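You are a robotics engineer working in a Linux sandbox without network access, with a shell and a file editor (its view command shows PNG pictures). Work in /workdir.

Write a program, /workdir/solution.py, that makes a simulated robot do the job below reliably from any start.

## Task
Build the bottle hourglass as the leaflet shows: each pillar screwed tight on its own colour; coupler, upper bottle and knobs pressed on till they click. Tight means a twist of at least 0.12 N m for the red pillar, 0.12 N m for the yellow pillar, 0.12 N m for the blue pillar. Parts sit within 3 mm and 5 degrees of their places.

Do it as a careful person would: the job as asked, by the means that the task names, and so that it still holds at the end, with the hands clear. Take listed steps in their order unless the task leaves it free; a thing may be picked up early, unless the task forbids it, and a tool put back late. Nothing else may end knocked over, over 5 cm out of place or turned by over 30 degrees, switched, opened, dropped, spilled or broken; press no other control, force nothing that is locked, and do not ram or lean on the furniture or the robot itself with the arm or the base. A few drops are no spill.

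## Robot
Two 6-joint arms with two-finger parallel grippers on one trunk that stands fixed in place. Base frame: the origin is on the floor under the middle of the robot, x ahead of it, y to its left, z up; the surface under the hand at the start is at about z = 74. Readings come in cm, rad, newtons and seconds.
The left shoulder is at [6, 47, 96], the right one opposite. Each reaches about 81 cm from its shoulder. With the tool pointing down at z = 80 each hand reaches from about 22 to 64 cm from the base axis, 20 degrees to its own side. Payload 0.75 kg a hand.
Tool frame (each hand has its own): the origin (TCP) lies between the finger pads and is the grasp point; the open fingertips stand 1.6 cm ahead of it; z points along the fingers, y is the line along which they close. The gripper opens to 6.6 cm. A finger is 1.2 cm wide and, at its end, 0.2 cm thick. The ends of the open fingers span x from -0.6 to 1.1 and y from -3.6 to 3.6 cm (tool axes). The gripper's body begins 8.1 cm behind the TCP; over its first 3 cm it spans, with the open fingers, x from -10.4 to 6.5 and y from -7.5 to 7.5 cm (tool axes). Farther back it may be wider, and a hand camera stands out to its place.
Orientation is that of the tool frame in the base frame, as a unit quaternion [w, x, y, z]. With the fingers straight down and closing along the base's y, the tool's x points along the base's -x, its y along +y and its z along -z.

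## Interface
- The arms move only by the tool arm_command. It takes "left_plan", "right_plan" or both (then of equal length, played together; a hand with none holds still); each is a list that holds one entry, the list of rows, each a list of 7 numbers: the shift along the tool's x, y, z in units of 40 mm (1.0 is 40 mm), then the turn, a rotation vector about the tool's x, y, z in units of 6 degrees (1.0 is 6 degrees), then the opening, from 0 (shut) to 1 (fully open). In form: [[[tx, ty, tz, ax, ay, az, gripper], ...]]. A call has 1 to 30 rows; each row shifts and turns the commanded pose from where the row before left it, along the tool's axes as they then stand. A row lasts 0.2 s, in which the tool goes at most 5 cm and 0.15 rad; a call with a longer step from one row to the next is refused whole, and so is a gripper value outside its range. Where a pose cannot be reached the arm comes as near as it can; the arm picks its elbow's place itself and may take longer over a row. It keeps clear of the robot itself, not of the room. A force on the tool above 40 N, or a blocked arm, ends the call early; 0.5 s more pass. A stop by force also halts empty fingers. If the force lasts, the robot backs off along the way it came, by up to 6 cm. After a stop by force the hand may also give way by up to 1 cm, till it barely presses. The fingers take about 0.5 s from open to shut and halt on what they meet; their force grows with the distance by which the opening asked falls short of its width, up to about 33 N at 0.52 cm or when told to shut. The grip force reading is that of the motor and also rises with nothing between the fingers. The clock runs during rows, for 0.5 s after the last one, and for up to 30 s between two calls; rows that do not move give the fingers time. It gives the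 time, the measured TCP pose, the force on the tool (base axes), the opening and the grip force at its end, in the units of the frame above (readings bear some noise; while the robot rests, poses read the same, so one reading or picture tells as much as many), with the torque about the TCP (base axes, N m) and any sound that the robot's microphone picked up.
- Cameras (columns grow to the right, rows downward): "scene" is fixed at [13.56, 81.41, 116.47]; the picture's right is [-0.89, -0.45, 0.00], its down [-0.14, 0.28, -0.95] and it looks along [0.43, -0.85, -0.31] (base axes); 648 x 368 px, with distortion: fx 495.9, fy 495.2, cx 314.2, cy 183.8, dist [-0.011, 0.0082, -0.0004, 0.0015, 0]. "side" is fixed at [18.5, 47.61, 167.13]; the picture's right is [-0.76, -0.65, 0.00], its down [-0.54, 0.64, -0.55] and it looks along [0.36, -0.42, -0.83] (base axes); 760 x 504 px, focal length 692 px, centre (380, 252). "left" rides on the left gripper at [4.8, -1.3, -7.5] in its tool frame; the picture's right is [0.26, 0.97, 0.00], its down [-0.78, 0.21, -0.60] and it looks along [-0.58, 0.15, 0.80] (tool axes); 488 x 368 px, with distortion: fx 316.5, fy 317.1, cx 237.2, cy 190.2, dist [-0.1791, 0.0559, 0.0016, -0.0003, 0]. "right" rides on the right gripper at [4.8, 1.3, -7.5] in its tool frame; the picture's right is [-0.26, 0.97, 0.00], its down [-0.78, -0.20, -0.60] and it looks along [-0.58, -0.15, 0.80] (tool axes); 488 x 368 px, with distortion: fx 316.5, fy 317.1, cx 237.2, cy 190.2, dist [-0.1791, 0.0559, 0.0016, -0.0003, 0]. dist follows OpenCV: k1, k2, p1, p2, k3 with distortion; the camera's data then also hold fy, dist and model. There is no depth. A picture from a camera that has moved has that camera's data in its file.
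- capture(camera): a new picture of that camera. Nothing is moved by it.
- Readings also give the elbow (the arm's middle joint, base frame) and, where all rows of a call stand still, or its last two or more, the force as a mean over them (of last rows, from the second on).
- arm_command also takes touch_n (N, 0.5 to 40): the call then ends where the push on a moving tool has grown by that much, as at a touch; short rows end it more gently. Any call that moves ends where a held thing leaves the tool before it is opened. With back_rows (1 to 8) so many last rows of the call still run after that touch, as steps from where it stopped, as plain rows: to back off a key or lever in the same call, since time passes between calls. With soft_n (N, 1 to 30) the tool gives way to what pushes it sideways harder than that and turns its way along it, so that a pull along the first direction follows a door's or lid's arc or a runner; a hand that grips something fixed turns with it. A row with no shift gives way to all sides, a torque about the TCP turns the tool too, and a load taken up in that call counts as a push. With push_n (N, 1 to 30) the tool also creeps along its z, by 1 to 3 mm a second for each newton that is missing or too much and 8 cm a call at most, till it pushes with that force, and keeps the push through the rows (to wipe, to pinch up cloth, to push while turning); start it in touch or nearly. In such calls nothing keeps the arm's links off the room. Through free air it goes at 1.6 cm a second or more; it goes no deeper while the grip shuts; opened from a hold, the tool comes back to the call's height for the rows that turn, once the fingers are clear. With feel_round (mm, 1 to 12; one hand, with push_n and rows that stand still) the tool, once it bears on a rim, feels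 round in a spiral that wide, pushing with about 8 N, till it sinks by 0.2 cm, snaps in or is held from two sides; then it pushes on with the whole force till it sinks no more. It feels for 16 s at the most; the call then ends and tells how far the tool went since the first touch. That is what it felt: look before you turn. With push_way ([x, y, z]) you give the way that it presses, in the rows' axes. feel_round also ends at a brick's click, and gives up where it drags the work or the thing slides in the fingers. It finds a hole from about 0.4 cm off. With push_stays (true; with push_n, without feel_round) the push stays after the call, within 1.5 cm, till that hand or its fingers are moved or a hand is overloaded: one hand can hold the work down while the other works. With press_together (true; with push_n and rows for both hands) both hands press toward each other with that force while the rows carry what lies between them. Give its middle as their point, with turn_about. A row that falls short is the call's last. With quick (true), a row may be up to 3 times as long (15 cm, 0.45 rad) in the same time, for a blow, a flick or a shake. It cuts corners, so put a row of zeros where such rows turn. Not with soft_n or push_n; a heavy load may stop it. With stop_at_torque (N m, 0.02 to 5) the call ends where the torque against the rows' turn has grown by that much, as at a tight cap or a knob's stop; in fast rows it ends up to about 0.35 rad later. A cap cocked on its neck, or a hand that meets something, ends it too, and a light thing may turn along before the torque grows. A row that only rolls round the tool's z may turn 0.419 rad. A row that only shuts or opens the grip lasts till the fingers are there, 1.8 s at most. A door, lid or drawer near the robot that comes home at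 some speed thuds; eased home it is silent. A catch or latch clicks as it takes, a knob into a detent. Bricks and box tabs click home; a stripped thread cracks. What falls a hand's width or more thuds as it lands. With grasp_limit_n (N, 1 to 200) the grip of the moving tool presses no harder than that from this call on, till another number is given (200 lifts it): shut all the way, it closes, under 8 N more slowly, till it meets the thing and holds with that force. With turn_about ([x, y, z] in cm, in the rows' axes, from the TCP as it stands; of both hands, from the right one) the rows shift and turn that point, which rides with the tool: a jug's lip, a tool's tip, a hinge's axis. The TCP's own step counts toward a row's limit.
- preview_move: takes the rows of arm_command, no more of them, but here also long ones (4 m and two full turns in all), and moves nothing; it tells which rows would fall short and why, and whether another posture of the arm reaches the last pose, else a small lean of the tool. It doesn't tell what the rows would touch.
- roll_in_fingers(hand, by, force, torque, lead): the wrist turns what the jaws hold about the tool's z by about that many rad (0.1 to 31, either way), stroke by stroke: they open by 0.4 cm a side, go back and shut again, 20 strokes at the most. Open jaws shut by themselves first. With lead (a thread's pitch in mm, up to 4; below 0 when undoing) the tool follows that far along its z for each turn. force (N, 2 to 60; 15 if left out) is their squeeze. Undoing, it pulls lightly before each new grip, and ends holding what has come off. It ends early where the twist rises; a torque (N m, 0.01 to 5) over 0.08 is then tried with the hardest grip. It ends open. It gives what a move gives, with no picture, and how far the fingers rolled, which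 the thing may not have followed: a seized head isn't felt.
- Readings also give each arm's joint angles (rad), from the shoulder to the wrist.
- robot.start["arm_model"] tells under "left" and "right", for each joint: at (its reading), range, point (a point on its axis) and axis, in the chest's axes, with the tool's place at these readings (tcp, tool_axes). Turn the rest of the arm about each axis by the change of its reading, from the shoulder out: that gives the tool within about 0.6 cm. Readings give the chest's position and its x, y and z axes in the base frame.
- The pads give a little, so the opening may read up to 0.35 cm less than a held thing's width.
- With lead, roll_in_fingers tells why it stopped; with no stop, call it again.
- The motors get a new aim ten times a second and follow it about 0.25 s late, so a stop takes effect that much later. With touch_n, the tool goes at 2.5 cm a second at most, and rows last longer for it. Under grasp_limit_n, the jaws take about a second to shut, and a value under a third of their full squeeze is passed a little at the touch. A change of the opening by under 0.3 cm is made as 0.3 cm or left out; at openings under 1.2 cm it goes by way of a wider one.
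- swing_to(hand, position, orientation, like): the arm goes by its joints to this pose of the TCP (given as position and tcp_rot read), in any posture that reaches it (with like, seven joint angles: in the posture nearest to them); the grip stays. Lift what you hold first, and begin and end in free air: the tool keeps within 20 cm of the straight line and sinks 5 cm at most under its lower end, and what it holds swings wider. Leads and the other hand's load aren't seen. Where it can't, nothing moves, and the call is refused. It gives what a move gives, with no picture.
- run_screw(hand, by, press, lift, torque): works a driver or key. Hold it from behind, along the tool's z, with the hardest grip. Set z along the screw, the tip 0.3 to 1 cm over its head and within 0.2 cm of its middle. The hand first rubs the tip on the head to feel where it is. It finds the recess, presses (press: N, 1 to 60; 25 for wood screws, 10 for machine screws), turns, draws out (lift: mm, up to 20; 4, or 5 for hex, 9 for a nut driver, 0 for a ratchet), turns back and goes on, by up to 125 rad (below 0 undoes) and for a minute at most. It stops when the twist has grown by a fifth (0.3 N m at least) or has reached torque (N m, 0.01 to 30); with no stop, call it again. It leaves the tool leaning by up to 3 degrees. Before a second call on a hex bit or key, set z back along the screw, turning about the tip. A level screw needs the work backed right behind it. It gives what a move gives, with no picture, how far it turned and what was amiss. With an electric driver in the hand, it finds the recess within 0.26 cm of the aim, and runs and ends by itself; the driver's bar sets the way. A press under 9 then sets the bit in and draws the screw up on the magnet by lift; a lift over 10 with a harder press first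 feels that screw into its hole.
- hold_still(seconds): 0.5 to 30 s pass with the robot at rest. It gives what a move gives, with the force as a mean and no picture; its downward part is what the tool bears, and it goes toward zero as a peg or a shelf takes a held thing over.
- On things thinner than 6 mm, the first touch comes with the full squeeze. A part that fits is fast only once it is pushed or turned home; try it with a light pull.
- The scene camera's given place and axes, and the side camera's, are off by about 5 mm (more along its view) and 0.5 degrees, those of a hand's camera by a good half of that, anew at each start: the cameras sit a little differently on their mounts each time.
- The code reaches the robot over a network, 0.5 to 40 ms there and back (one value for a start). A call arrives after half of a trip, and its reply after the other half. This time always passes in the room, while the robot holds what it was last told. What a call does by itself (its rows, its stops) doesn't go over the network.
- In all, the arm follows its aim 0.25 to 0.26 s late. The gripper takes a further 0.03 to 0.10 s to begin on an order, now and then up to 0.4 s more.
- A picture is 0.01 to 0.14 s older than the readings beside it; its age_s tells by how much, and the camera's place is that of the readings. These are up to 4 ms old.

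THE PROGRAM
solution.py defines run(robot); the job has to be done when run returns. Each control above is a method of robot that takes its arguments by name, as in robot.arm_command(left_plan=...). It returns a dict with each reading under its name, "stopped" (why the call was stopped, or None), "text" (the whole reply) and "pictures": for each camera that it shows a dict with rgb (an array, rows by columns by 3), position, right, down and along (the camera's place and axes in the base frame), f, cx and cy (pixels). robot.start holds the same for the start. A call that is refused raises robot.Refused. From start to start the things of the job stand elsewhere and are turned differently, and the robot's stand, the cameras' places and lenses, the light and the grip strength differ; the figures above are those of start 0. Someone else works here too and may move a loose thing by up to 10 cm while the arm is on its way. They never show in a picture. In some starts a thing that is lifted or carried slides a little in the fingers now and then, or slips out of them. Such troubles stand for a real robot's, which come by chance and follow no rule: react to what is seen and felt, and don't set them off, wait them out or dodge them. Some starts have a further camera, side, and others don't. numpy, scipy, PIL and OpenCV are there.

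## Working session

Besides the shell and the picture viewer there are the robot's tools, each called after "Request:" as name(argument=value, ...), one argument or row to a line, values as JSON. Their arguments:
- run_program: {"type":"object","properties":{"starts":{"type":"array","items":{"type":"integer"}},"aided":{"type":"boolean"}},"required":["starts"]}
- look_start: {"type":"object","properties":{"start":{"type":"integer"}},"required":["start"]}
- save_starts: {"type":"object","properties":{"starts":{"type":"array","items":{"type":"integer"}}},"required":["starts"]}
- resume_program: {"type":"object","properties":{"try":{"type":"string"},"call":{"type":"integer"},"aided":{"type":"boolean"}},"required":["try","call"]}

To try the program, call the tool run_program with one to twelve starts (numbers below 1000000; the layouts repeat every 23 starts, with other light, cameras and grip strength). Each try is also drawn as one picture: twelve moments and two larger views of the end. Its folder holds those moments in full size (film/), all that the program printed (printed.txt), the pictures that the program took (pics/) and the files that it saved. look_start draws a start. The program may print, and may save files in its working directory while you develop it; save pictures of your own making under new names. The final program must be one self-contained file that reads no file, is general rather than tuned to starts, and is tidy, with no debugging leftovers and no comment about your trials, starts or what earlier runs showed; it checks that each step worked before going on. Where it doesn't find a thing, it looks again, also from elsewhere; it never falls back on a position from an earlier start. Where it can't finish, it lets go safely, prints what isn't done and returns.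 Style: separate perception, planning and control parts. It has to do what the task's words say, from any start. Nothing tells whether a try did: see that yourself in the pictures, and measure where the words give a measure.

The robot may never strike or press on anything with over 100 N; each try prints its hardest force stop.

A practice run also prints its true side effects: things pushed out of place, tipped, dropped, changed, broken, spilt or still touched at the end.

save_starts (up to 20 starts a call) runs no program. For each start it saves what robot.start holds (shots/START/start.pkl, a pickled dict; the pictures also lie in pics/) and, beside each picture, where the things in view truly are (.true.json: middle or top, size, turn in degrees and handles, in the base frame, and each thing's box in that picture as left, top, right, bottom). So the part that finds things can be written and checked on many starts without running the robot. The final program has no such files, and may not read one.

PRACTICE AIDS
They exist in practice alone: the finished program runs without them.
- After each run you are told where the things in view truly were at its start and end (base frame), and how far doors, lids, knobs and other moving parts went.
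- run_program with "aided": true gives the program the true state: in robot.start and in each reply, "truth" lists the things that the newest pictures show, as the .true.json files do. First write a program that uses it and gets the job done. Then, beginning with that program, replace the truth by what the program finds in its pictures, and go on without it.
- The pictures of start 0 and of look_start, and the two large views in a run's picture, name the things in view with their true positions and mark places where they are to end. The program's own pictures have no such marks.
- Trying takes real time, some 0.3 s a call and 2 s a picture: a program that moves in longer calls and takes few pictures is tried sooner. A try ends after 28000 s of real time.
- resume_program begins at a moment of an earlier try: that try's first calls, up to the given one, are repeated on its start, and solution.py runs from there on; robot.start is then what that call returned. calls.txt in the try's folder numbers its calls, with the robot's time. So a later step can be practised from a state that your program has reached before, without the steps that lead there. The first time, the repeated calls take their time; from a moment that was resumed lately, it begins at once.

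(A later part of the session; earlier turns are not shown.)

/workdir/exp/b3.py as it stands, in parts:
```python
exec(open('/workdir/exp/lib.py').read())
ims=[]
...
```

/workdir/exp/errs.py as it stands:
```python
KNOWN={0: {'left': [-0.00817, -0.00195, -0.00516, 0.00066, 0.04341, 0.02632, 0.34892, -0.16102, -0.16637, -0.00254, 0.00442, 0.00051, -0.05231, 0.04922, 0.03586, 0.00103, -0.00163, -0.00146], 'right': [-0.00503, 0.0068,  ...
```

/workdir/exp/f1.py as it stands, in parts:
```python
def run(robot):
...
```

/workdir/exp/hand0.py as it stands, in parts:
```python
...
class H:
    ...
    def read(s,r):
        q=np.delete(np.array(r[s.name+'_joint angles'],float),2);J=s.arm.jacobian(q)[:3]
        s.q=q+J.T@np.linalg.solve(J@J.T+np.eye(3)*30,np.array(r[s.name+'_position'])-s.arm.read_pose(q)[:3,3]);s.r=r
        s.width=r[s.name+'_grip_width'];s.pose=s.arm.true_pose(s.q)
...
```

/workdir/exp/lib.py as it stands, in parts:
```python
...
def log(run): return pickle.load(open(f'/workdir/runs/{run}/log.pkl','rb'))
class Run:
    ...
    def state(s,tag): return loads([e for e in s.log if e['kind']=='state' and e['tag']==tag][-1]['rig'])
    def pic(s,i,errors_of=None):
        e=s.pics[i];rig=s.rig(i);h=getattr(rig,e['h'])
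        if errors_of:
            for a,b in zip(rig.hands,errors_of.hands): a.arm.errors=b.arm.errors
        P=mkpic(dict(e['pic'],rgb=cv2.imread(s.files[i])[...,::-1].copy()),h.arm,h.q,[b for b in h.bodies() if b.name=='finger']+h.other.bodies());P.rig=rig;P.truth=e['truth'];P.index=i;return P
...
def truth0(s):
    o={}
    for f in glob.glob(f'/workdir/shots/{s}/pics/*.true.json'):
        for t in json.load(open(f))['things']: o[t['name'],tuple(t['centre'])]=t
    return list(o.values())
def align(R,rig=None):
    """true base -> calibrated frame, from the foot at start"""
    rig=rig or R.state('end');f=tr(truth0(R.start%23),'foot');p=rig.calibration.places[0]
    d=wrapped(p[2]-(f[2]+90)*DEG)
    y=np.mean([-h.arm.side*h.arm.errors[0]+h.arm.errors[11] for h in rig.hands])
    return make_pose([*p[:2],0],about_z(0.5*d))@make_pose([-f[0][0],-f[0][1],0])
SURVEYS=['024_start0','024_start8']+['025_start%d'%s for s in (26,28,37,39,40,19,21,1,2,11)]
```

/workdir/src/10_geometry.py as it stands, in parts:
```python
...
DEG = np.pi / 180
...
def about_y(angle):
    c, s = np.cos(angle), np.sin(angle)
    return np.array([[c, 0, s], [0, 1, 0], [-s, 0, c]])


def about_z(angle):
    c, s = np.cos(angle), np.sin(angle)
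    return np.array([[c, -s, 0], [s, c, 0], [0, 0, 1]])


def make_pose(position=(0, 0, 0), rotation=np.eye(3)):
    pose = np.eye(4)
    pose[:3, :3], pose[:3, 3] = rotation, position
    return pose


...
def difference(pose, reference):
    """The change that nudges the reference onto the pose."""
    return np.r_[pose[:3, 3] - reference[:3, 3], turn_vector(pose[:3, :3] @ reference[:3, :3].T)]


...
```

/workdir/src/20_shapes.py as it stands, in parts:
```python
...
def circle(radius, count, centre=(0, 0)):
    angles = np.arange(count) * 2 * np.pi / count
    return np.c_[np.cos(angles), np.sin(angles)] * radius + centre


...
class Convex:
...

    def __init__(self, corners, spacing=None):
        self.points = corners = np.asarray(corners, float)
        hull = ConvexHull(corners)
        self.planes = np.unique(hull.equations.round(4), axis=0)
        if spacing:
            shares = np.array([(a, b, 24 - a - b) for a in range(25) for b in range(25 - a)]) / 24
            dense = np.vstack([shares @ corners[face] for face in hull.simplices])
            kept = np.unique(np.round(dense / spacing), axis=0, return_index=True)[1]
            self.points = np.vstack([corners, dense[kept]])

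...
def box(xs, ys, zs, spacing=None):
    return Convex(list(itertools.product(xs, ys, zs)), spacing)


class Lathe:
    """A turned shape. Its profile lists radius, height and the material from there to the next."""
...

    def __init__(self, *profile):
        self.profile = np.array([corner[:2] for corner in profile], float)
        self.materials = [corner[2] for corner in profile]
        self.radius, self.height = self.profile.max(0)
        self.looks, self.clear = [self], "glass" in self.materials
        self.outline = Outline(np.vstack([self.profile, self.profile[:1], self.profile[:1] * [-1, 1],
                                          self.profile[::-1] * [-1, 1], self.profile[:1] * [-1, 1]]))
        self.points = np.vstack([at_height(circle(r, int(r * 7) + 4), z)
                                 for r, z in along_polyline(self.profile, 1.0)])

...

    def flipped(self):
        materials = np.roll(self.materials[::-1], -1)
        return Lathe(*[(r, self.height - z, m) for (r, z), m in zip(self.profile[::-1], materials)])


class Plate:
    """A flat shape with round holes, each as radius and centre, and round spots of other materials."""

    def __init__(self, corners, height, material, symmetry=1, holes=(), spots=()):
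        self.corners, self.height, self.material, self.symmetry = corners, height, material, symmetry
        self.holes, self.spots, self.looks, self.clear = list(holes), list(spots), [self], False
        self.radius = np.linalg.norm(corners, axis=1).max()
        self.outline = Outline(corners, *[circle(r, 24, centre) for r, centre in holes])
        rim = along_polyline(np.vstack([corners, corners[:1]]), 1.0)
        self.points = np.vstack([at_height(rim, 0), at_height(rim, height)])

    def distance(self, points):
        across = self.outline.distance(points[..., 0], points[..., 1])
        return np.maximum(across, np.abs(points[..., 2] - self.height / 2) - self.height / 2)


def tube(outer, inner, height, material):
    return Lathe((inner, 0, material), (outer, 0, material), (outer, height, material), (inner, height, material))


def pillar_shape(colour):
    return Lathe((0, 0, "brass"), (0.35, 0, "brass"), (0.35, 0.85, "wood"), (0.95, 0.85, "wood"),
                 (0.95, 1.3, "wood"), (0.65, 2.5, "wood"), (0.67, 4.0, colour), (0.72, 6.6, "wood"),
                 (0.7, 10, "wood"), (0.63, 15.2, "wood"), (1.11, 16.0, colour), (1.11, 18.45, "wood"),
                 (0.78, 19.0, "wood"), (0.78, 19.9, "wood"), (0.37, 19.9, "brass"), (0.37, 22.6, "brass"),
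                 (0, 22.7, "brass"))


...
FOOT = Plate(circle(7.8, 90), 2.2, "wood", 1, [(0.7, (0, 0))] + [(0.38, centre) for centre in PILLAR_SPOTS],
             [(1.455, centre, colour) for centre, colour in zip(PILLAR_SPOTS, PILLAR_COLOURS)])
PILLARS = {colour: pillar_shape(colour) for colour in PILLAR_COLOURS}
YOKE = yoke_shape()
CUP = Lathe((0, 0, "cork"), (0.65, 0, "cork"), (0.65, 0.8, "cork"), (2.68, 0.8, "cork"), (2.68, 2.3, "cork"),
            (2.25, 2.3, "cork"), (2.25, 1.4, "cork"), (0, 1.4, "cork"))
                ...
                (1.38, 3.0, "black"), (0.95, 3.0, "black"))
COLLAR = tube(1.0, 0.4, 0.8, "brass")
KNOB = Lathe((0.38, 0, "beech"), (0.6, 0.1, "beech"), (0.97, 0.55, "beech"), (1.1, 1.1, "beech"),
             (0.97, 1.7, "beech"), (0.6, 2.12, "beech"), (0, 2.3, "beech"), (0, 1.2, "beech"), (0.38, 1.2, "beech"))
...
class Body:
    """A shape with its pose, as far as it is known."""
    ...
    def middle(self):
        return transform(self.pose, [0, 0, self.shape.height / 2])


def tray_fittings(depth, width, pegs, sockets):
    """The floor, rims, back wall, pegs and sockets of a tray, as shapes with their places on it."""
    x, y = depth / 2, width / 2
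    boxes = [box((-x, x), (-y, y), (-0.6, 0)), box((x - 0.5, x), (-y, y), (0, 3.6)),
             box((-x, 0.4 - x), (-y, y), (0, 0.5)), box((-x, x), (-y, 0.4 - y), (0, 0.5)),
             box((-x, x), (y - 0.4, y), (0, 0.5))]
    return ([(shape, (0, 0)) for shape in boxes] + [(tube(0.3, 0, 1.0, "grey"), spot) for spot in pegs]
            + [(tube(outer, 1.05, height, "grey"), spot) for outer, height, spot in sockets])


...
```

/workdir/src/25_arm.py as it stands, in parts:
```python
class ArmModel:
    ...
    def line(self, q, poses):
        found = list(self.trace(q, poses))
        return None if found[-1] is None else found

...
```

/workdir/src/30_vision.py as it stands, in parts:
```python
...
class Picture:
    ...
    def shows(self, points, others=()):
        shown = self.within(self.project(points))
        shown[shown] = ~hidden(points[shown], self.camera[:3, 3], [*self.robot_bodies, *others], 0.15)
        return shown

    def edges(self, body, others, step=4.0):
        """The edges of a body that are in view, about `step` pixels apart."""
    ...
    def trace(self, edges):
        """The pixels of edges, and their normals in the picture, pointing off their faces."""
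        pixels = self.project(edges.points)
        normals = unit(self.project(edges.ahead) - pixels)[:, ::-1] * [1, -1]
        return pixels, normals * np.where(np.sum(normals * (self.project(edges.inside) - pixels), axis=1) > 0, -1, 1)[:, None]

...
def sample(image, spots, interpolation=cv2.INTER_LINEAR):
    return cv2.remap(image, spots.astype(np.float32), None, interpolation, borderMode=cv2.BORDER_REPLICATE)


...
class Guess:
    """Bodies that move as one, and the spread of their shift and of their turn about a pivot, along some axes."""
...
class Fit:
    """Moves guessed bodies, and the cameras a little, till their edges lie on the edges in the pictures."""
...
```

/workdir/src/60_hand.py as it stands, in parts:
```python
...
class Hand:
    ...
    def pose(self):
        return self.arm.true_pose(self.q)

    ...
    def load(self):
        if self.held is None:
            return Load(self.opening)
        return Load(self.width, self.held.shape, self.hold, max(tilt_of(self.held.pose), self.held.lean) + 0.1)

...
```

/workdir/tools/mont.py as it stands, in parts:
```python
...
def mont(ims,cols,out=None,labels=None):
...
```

View /workdir/v/a.png

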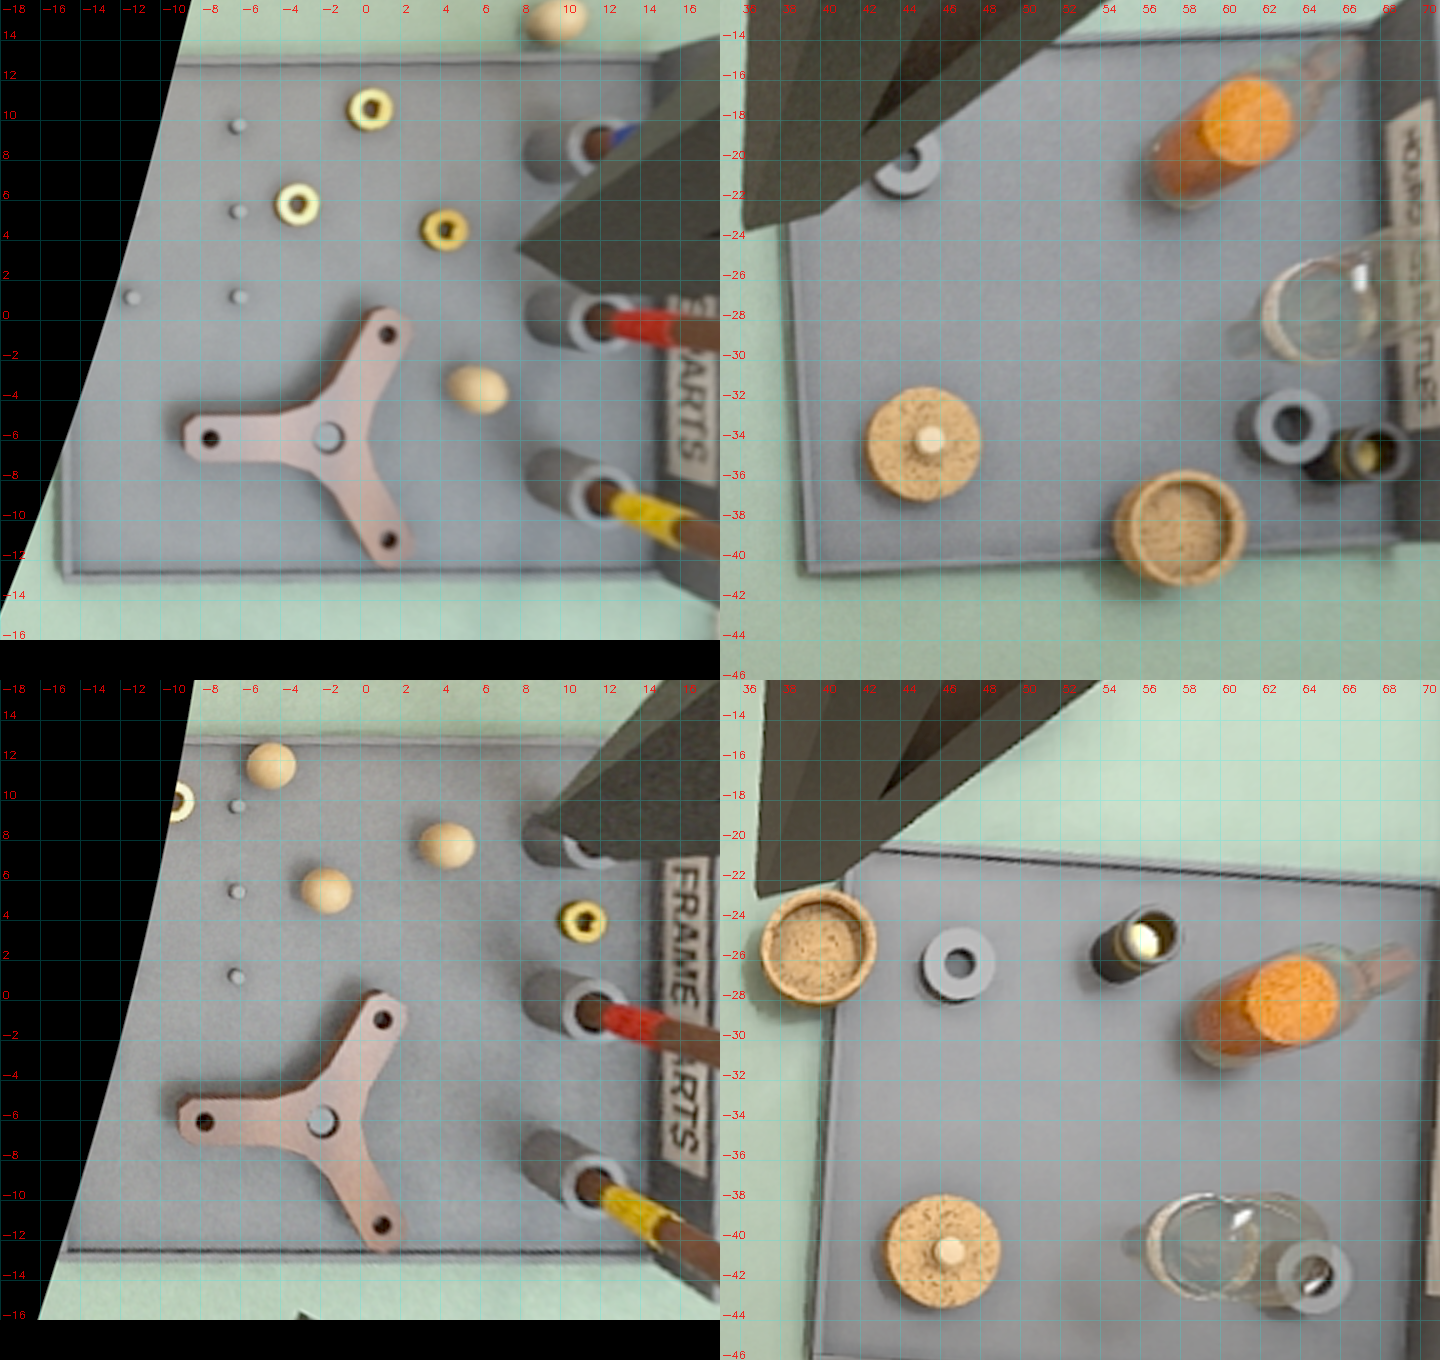

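```bash
cd /workdir && python3 - <<'EOF'
p='/workdir/src/20_shapes.py';s=open(p).read()
s=s.replace('''    def __init__(self, corners, spacing=None):
        self.points = corners''','''    looks, clear = property(lambda self: [self]), False

    def __init__(self, corners, spacing=None):
        self.points = corners''')
s=s.replace('''    def __init__(self, *profile):
        self.profile =''','''    def __init__(self, *profile, showing=()):
        self.profile =''').replace('''self.looks, self.clear = [self], "glass" in self.materials''','''self.looks, self.clear = [self, *showing], "glass" in self.materials''')
a=s.index('    def flipped(self)');b=s.index('class Plate')
s=s[:a].rstrip()+'\n\n\n'+s[b:]
a=s.index('def tube(');b=s.index('def pillar_shape')
s=s[:a]+'''def tube(outer, inner, height, material, base=0.0):
    return Lathe((inner, base, material), (outer, base, material), (outer, height, material), (inner, height, material))


def flipped(profile):
    """The profile of a turned shape that stands on its head."""
    height = max(z for _, z, _ in profile)
    return [(r, height - z, below[2]) for (r, z, _), below in zip(profile, profile[-1:] + profile[:-1])][::-1]


'''+s[b:]
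a=s.index('CUP = Lathe');b=s.index('COLLAR =')
s=s[:a]+'''CUP_PROFILE = [(0, 0, "cork"), (0.65, 0, "cork"), (0.65, 0.8, "cork"), (2.68, 0.8, "cork"), (2.68, 2.3, "cork"),
               (2.25, 2.3, "cork"), (2.25, 1.4, "cork"), (0, 1.4, "cork")]
BOTTLE_PROFILE = [(0, 0, "glass"), (2.18, 0, "glass"), (2.18, 5.2, "glass"), (0.9, 7.1, "glass"),
                  (0.9, 9, "glass"), (0, 9, "glass")]
LOWER_CUP, UPPER_CUP = Lathe(*CUP_PROFILE), Lathe(*flipped(CUP_PROFILE))
SAND_BOTTLE = Lathe(*BOTTLE_PROFILE, showing=[tube(1.93, 0, 4.15, "sand", 0.3)])
EMPTY_BOTTLE = Lathe(*flipped(BOTTLE_PROFILE), showing=[tube(2.23, 2.18, 5.0, "tape", 4.3)])
COUPLER = Lathe((0.95, 0, "black"), (1.38, 0, "black"), (1.38, 2.2, "brass"), (1.38, 2.65, "black"),
                (1.38, 3.0, "black"), (0.95, 3.0, "black"))
'''+s[b:]
a=s.index('def tray_fittings');b=s.index('ROOM =')
s=s[:a]+'''def tray_fittings(pegs, sockets):
    """The floor, back wall, rims, pegs and sockets of a tray, as shapes with their places on it."""
    boxes = [box((-15, 15), (-13, 13), (0, 0.6)), box((14.5, 15), (-13, 13), (0, 4.2)),
             box((-15, -14.6), (-13, 13), (0, 1.1)), box((-15, 15), (-13, -12.6), (0, 1.1)),
             box((-15, 15), (12.6, 13), (0, 1.1))]
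    return ([(shape, (0, 0, 0)) for shape in boxes] + [(tube(0.32, 0, 0.6, "grey"), (*spot, 0.6)) for spot in pegs]
            + [(shape, (*spot, 0.6)) for shape, spot in sockets])


TRAY = Plate(np.array([(-15, -13), (15, -13), (15, 13), (-15, 13)], float), 1.1, "grey")
RACK_SPOTS = {"yellow": (9.5, -8), "red": (9.5, 0), "blue": (9.5, 8)}
FRAME_TRAY = tray_fittings(itertools.product((-12, -6.7), (1, 5.2, 9.4)),
                           [(tube(1.55, 1.05, 2.5, "grey"), spot) for spot in RACK_SPOTS.values()])
BOTTLE_TRAY = tray_fittings([], [(tube(1.8, 1.0, 1.5, "grey"), (8, -7)), (tube(1.8, 0.75, 0.9, "grey"), (-10, 7.5))])
'''+s[b:]
open(p,'w').write(s)
EOF
cat >> exp/lib.py <<'EOF'
def true_bodies(truth,M):
    B=[]
    for t in truth:
        n=t['name'];c=np.array(t['centre'],float);R=about_z(t['yaw']*DEG)@about_y(t['tilt']*DEG)
        sh=PILLARS[n.split()[0]] if 'pillar' in n else {'hourglass foot':FOOT,'brass collar':COLLAR,'three-armed yoke':YOKE,'cork cup':LOWER_CUP if t['tilt']<90 else UPPER_CUP,'sand-filled mini bottle':SAND_BOTTLE,'ball knob':KNOB,'neck coupler':COUPLER,'empty mini bottle':EMPTY_BOTTLE}[n]
        if sh in(UPPER_CUP,EMPTY_BOTTLE): R=R@about_y(np.pi)
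        if sh in(FOOT,YOKE): R=R@about_z(np.pi/2)
        if sh is YOKE: c=c-1.3*R[:,0]
        b=Body(n,sh,M@make_pose(c-R[:,2]*sh.height/2,R));b.tilted=R[2,2]<0.99;B.append(b)
    return B
EOF
cat > exp/b4.py <<'EOF'
exec(open('/workdir/exp/lib.py').read())
from collections import defaultdict
D=defaultdict(list)
for n in SURVEYS:
    R=Run(n);rig=R.state('end');B=true_bodies(truth0(R.start%23),align(R));Ps=[R.pic(i,rig) for i in (0,3,7,8,9,10,11,14,18,19,20,21)];o=[]
    for b in B:
        if b.tilted: continue
        ps=[P for P in Ps if P.shows(b.middle[None],[])[0] and np.linalg.norm(P.camera[:3,3]-b.middle)<48][:5]
        if not ps: print('unseen',n,b.name);continue
        p0=b.pose.copy();g=Guess([b],np.array([.4,.4,.02,.002,.002,.02]));cams=[P.camera for P in ps];Fit(ps,[g],B).run()
        o.append('%s %.1f %.2f'%(b.name.split()[-1][:3],np.linalg.norm(difference(b.pose,p0)[:3]),g.support.mean()))
        for P,c in zip(ps,cams):
            e=P.edges(b,B);px,nn=P.trace(e)
            if len(px):
                col=sample(P.rgb,(px-1.5*nn)[None])[0]
                for m in set(e.materials): D[m].append((R.start,col[e.materials==m]))
            P.camera=c
    print(n,*o,sep='|')
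pickle.dump(dict(D),open('exp/colours.pkl','wb'))
import matplotlib
EOF
python3 exp/b4.py 2>&1 | cut -c1-260
```

```text
024_start0|foo 0.0 0.98|col 0.3 0.87|col 0.3 0.89|col 0.3 0.88|yok 0.1 0.95|cup 0.1 0.88|cup 0.1 0.84|bot 0.2 0.73|pil 0.2 0.85|kno 0.1 0.89|pil 0.3 0.83|kno 0.2 0.95|pil 0.2 0.87|kno 0.3 0.83|cou 0.2 0.84
024_start8|foo 0.0 0.99|col 0.3 0.88|col 0.1 0.79|col 0.1 0.88|yok 0.2 0.96|cup 0.2 0.80|cup 0.2 0.90|bot 0.2 0.77|pil 0.4 0.85|pil 0.5 0.82|pil 0.2 0.85|kno 0.1 0.82
unseen 025_start26 brass collar
025_start26|foo 0.0 0.98|col 0.1 0.86|col 0.1 0.90|yok 0.2 0.96|cup 0.1 0.80|cup 0.2 0.83|bot 0.1 0.72|pil 0.2 0.88|kno 0.0 0.94|pil 0.3 0.84|pil 0.1 0.87|kno 0.1 0.95|cou 0.2 0.75
025_start28|foo 0.0 0.98|col 0.1 0.87|col 0.1 0.89|col 0.1 0.77|yok 0.2 0.97|cup 0.2 0.79|cup 0.1 0.86|bot 0.1 0.64|pil 0.3 0.86|pil 0.3 0.85|kno 0.1 0.87|pil 0.2 0.86|kno 0.1 0.88|cou 0.1 0.67
025_start37|foo 0.0 0.99|col 0.1 0.90|col 0.1 0.90|col 0.1 0.88|yok 0.1 0.96|cup 0.1 0.86|cup 0.0 0.88|bot 0.1 0.78|pil 0.2 0.85|kno 0.0 0.94|pil 0.2 0.85|pil 0.1 0.90|kno 0.0 0.90|cou 0.1 0.89
025_start39|foo 0.0 0.98|col 0.1 0.86|col 0.2 0.86|col 0.1 0.91|yok 0.1 0.92|cup 0.1 0.85|cup 0.1 0.90|bot 0.1 0.74|pil 0.6 0.81|pil 0.4 0.75|kno 0.1 0.81|pil 0.4 0.81|kno 0.1 0.83
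025_start40|foo 0.0 0.98|col 0.2 0.84|col 0.1 0.87|col 0.1 0.80|yok 0.0 0.89|cup 0.1 0.85|cup 0.1 0.93|bot 0.1 0.82|pil 0.3 0.83|kno 0.1 0.81|pil 0.3 0.79|kno 0.0 0.79|pil 0.3 0.82|cou 0.1 0.98
025_start19|foo 0.0 0.98|col 0.1 0.91|col 0.0 0.88|col 0.1 0.92|yok 0.1 0.97|cup 0.1 0.74|cup 0.1 0.89|bot 0.1 0.80|pil 0.2 0.86|kno 0.1 0.91|pil 0.1 0.87|kno 0.1 0.82|pil 0.1 0.89|kno 0.1 0.88|cou 0.0 0.83
025_start21|foo 0.0 0.98|col 0.2 0.85|col 0.1 0.90|col 0.1 0.83|yok 0.2 0.96|cup 0.1 0.92|bot 0.0 0.79|pil 0.3 0.85|kno 0.1 0.88|pil 0.3 0.84|kno 0.1 0.80|pil 0.3 0.86|kno 0.2 0.92|cou 0.0 0.78
025_start1|foo 0.0 0.98|col 0.2 0.88|col 0.1 0.93|col 0.1 0.91|yok 0.1 0.96|cup 0.3 0.85|cup 0.2 0.85|bot 0.3 0.81|pil 0.3 0.89|kno 0.1 0.88|pil 0.2 0.84|kno 0.1 0.85|pil 0.3 0.82|kno 0.1 0.90|cou 0.1 0.78
025_start2|foo 0.0 0.98|col 0.2 0.86|col 0.3 0.92|col 0.2 0.93|yok 0.3 0.97|cup 0.1 0.80|cup 0.2 0.85|bot 0.1 0.79|pil 0.4 0.88|kno 0.2 0.96|pil 0.4 0.88|kno 0.2 0.95|pil 0.5 0.88|kno 0.2 0.94|cou 0.1 0.72
unseen 025_start11 brass collar
025_start11|foo 0.0 0.97|col 0.1 0.74|col 0.2 0.89|yok 0.0 0.96|cup 0.2 0.77|cup 0.1 0.82|bot 0.1 0.67|pil 0.1 0.87|kno 0.1 0.93|pil 0.2 0.88|kno 0.1 0.87|pil 0.0 0.88|kno 0.2 0.85|cou 0.1 0.63
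Traceback (most recent call last):
  File "/workdir/exp/b4.py", line 20, in <module>
    import matplotlib
ModuleNotFoundError: No module named 'matplotlib'
```

```bash
cd /workdir && python3 - <<'EOF'
exec(open('/workdir/exp/lib.py').read())
print([t for t in truth0(0) if 'empty' in t['name']])
D=pickle.load(open('exp/colours.pkl','rb'))
ims=[]
for m,v in D.items():
    c=np.vstack([x for _,x in v]);c=c[np.random.permutation(len(c))[:4000]];l=np.log(c+8);u,w,b=l[:,0]-l[:,1],l[:,2]-l[:,1],l.mean(1)
    im=np.full((300,420,3),255,np.uint8)
    for k in np.arange(-1.5,1.6,0.5): cv2.line(im,(int(100+k*100),0),(int(100+k*100),300),(200,200,200) if k else (0,0,0));cv2.line(im,(0,int(100-k*100)),(300,int(100-k*100)),(200,200,200) if k else (0,0,0))
    for cc,a,d,e in zip(c,u,w,b):
        cv2.circle(im,(int(100+a*100),int(100-d*100)),1,cc[::-1].tolist(),-1);cv2.circle(im,(int(300+(e-3)*45),int(100-d*100)),1,cc[::-1].tolist(),-1)
    cv2.putText(im,m,(200,20),0,0.6,(0,0,0));ims.append(im);print(m,len(c),np.percentile(u,[5,25,50,75,95]),np.percentile(w,[5,25,50,75,95]),np.percentile(b,[5,50,95]))
mont(ims,4,'v/a.png')
EOF
```

```text
[{'name': 'empty mini bottle', 'centre': [60.6, -29.7, 79.1], 'size': [4.4, 4.4, 9.0], 'yaw': -83.0, 'tilt': 0, 'foot_top_z': [74.6, 83.6]}]
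blue 2280 [-0.4  -0.19 -0.07 -0.03  0.1 ] [0.13 0.42 0.51 0.67 0.78] [3.77 4.91 5.19]
yellow 2443 [0.01 0.03 0.07 0.29 0.34] [-1.83 -1.47 -0.61 -0.4  -0.23] [4.23 5.25 5.47]
red 2901 [0.41 0.62 0.85 1.38 1.55] [-0.47 -0.35 -0.18 -0.08 -0.03] [3.69 4.37 5.19]
wood 4000 [0.04 0.14 0.22 0.3  0.45] [-0.41 -0.28 -0.19 -0.09 -0.02] [3.88 4.72 5.19]
hole 4000 [0.03 0.16 0.29 0.45 0.65] [-1.14 -0.47 -0.23 -0.09  0.01] [3.17 3.9  4.97]
brass 4000 [-0.01  0.03  0.09  0.21  0.33] [-1.04 -0.68 -0.35 -0.13 -0.03] [3.95 4.73 5.47]
cork 4000 [0.13 0.24 0.27 0.31 0.4 ] [-0.66 -0.49 -0.42 -0.37 -0.24] [4.04 4.91 5.22]
glass 3964 [-0.    0.1   0.15  0.24  0.36] [-0.29 -0.19 -0.14 -0.1  -0.05] [4.28 4.61 4.88]
sand 3125 [0.22 0.37 0.48 0.55 0.7 ] [-1.   -0.7  -0.47 -0.26 -0.16] [4.11 4.54 4.9 ]
beech 2292 [0.08 0.16 0.21 0.25 0.31] [-0.47 -0.41 -0.36 -0.32 -0.25] [4.45 5.03 5.38]
black 2317 [-0.01  0.02  0.05  0.1   0.25] [-0.62 -0.21 -0.09 -0.02  0.03] [3.26 4.38 5.18]
```

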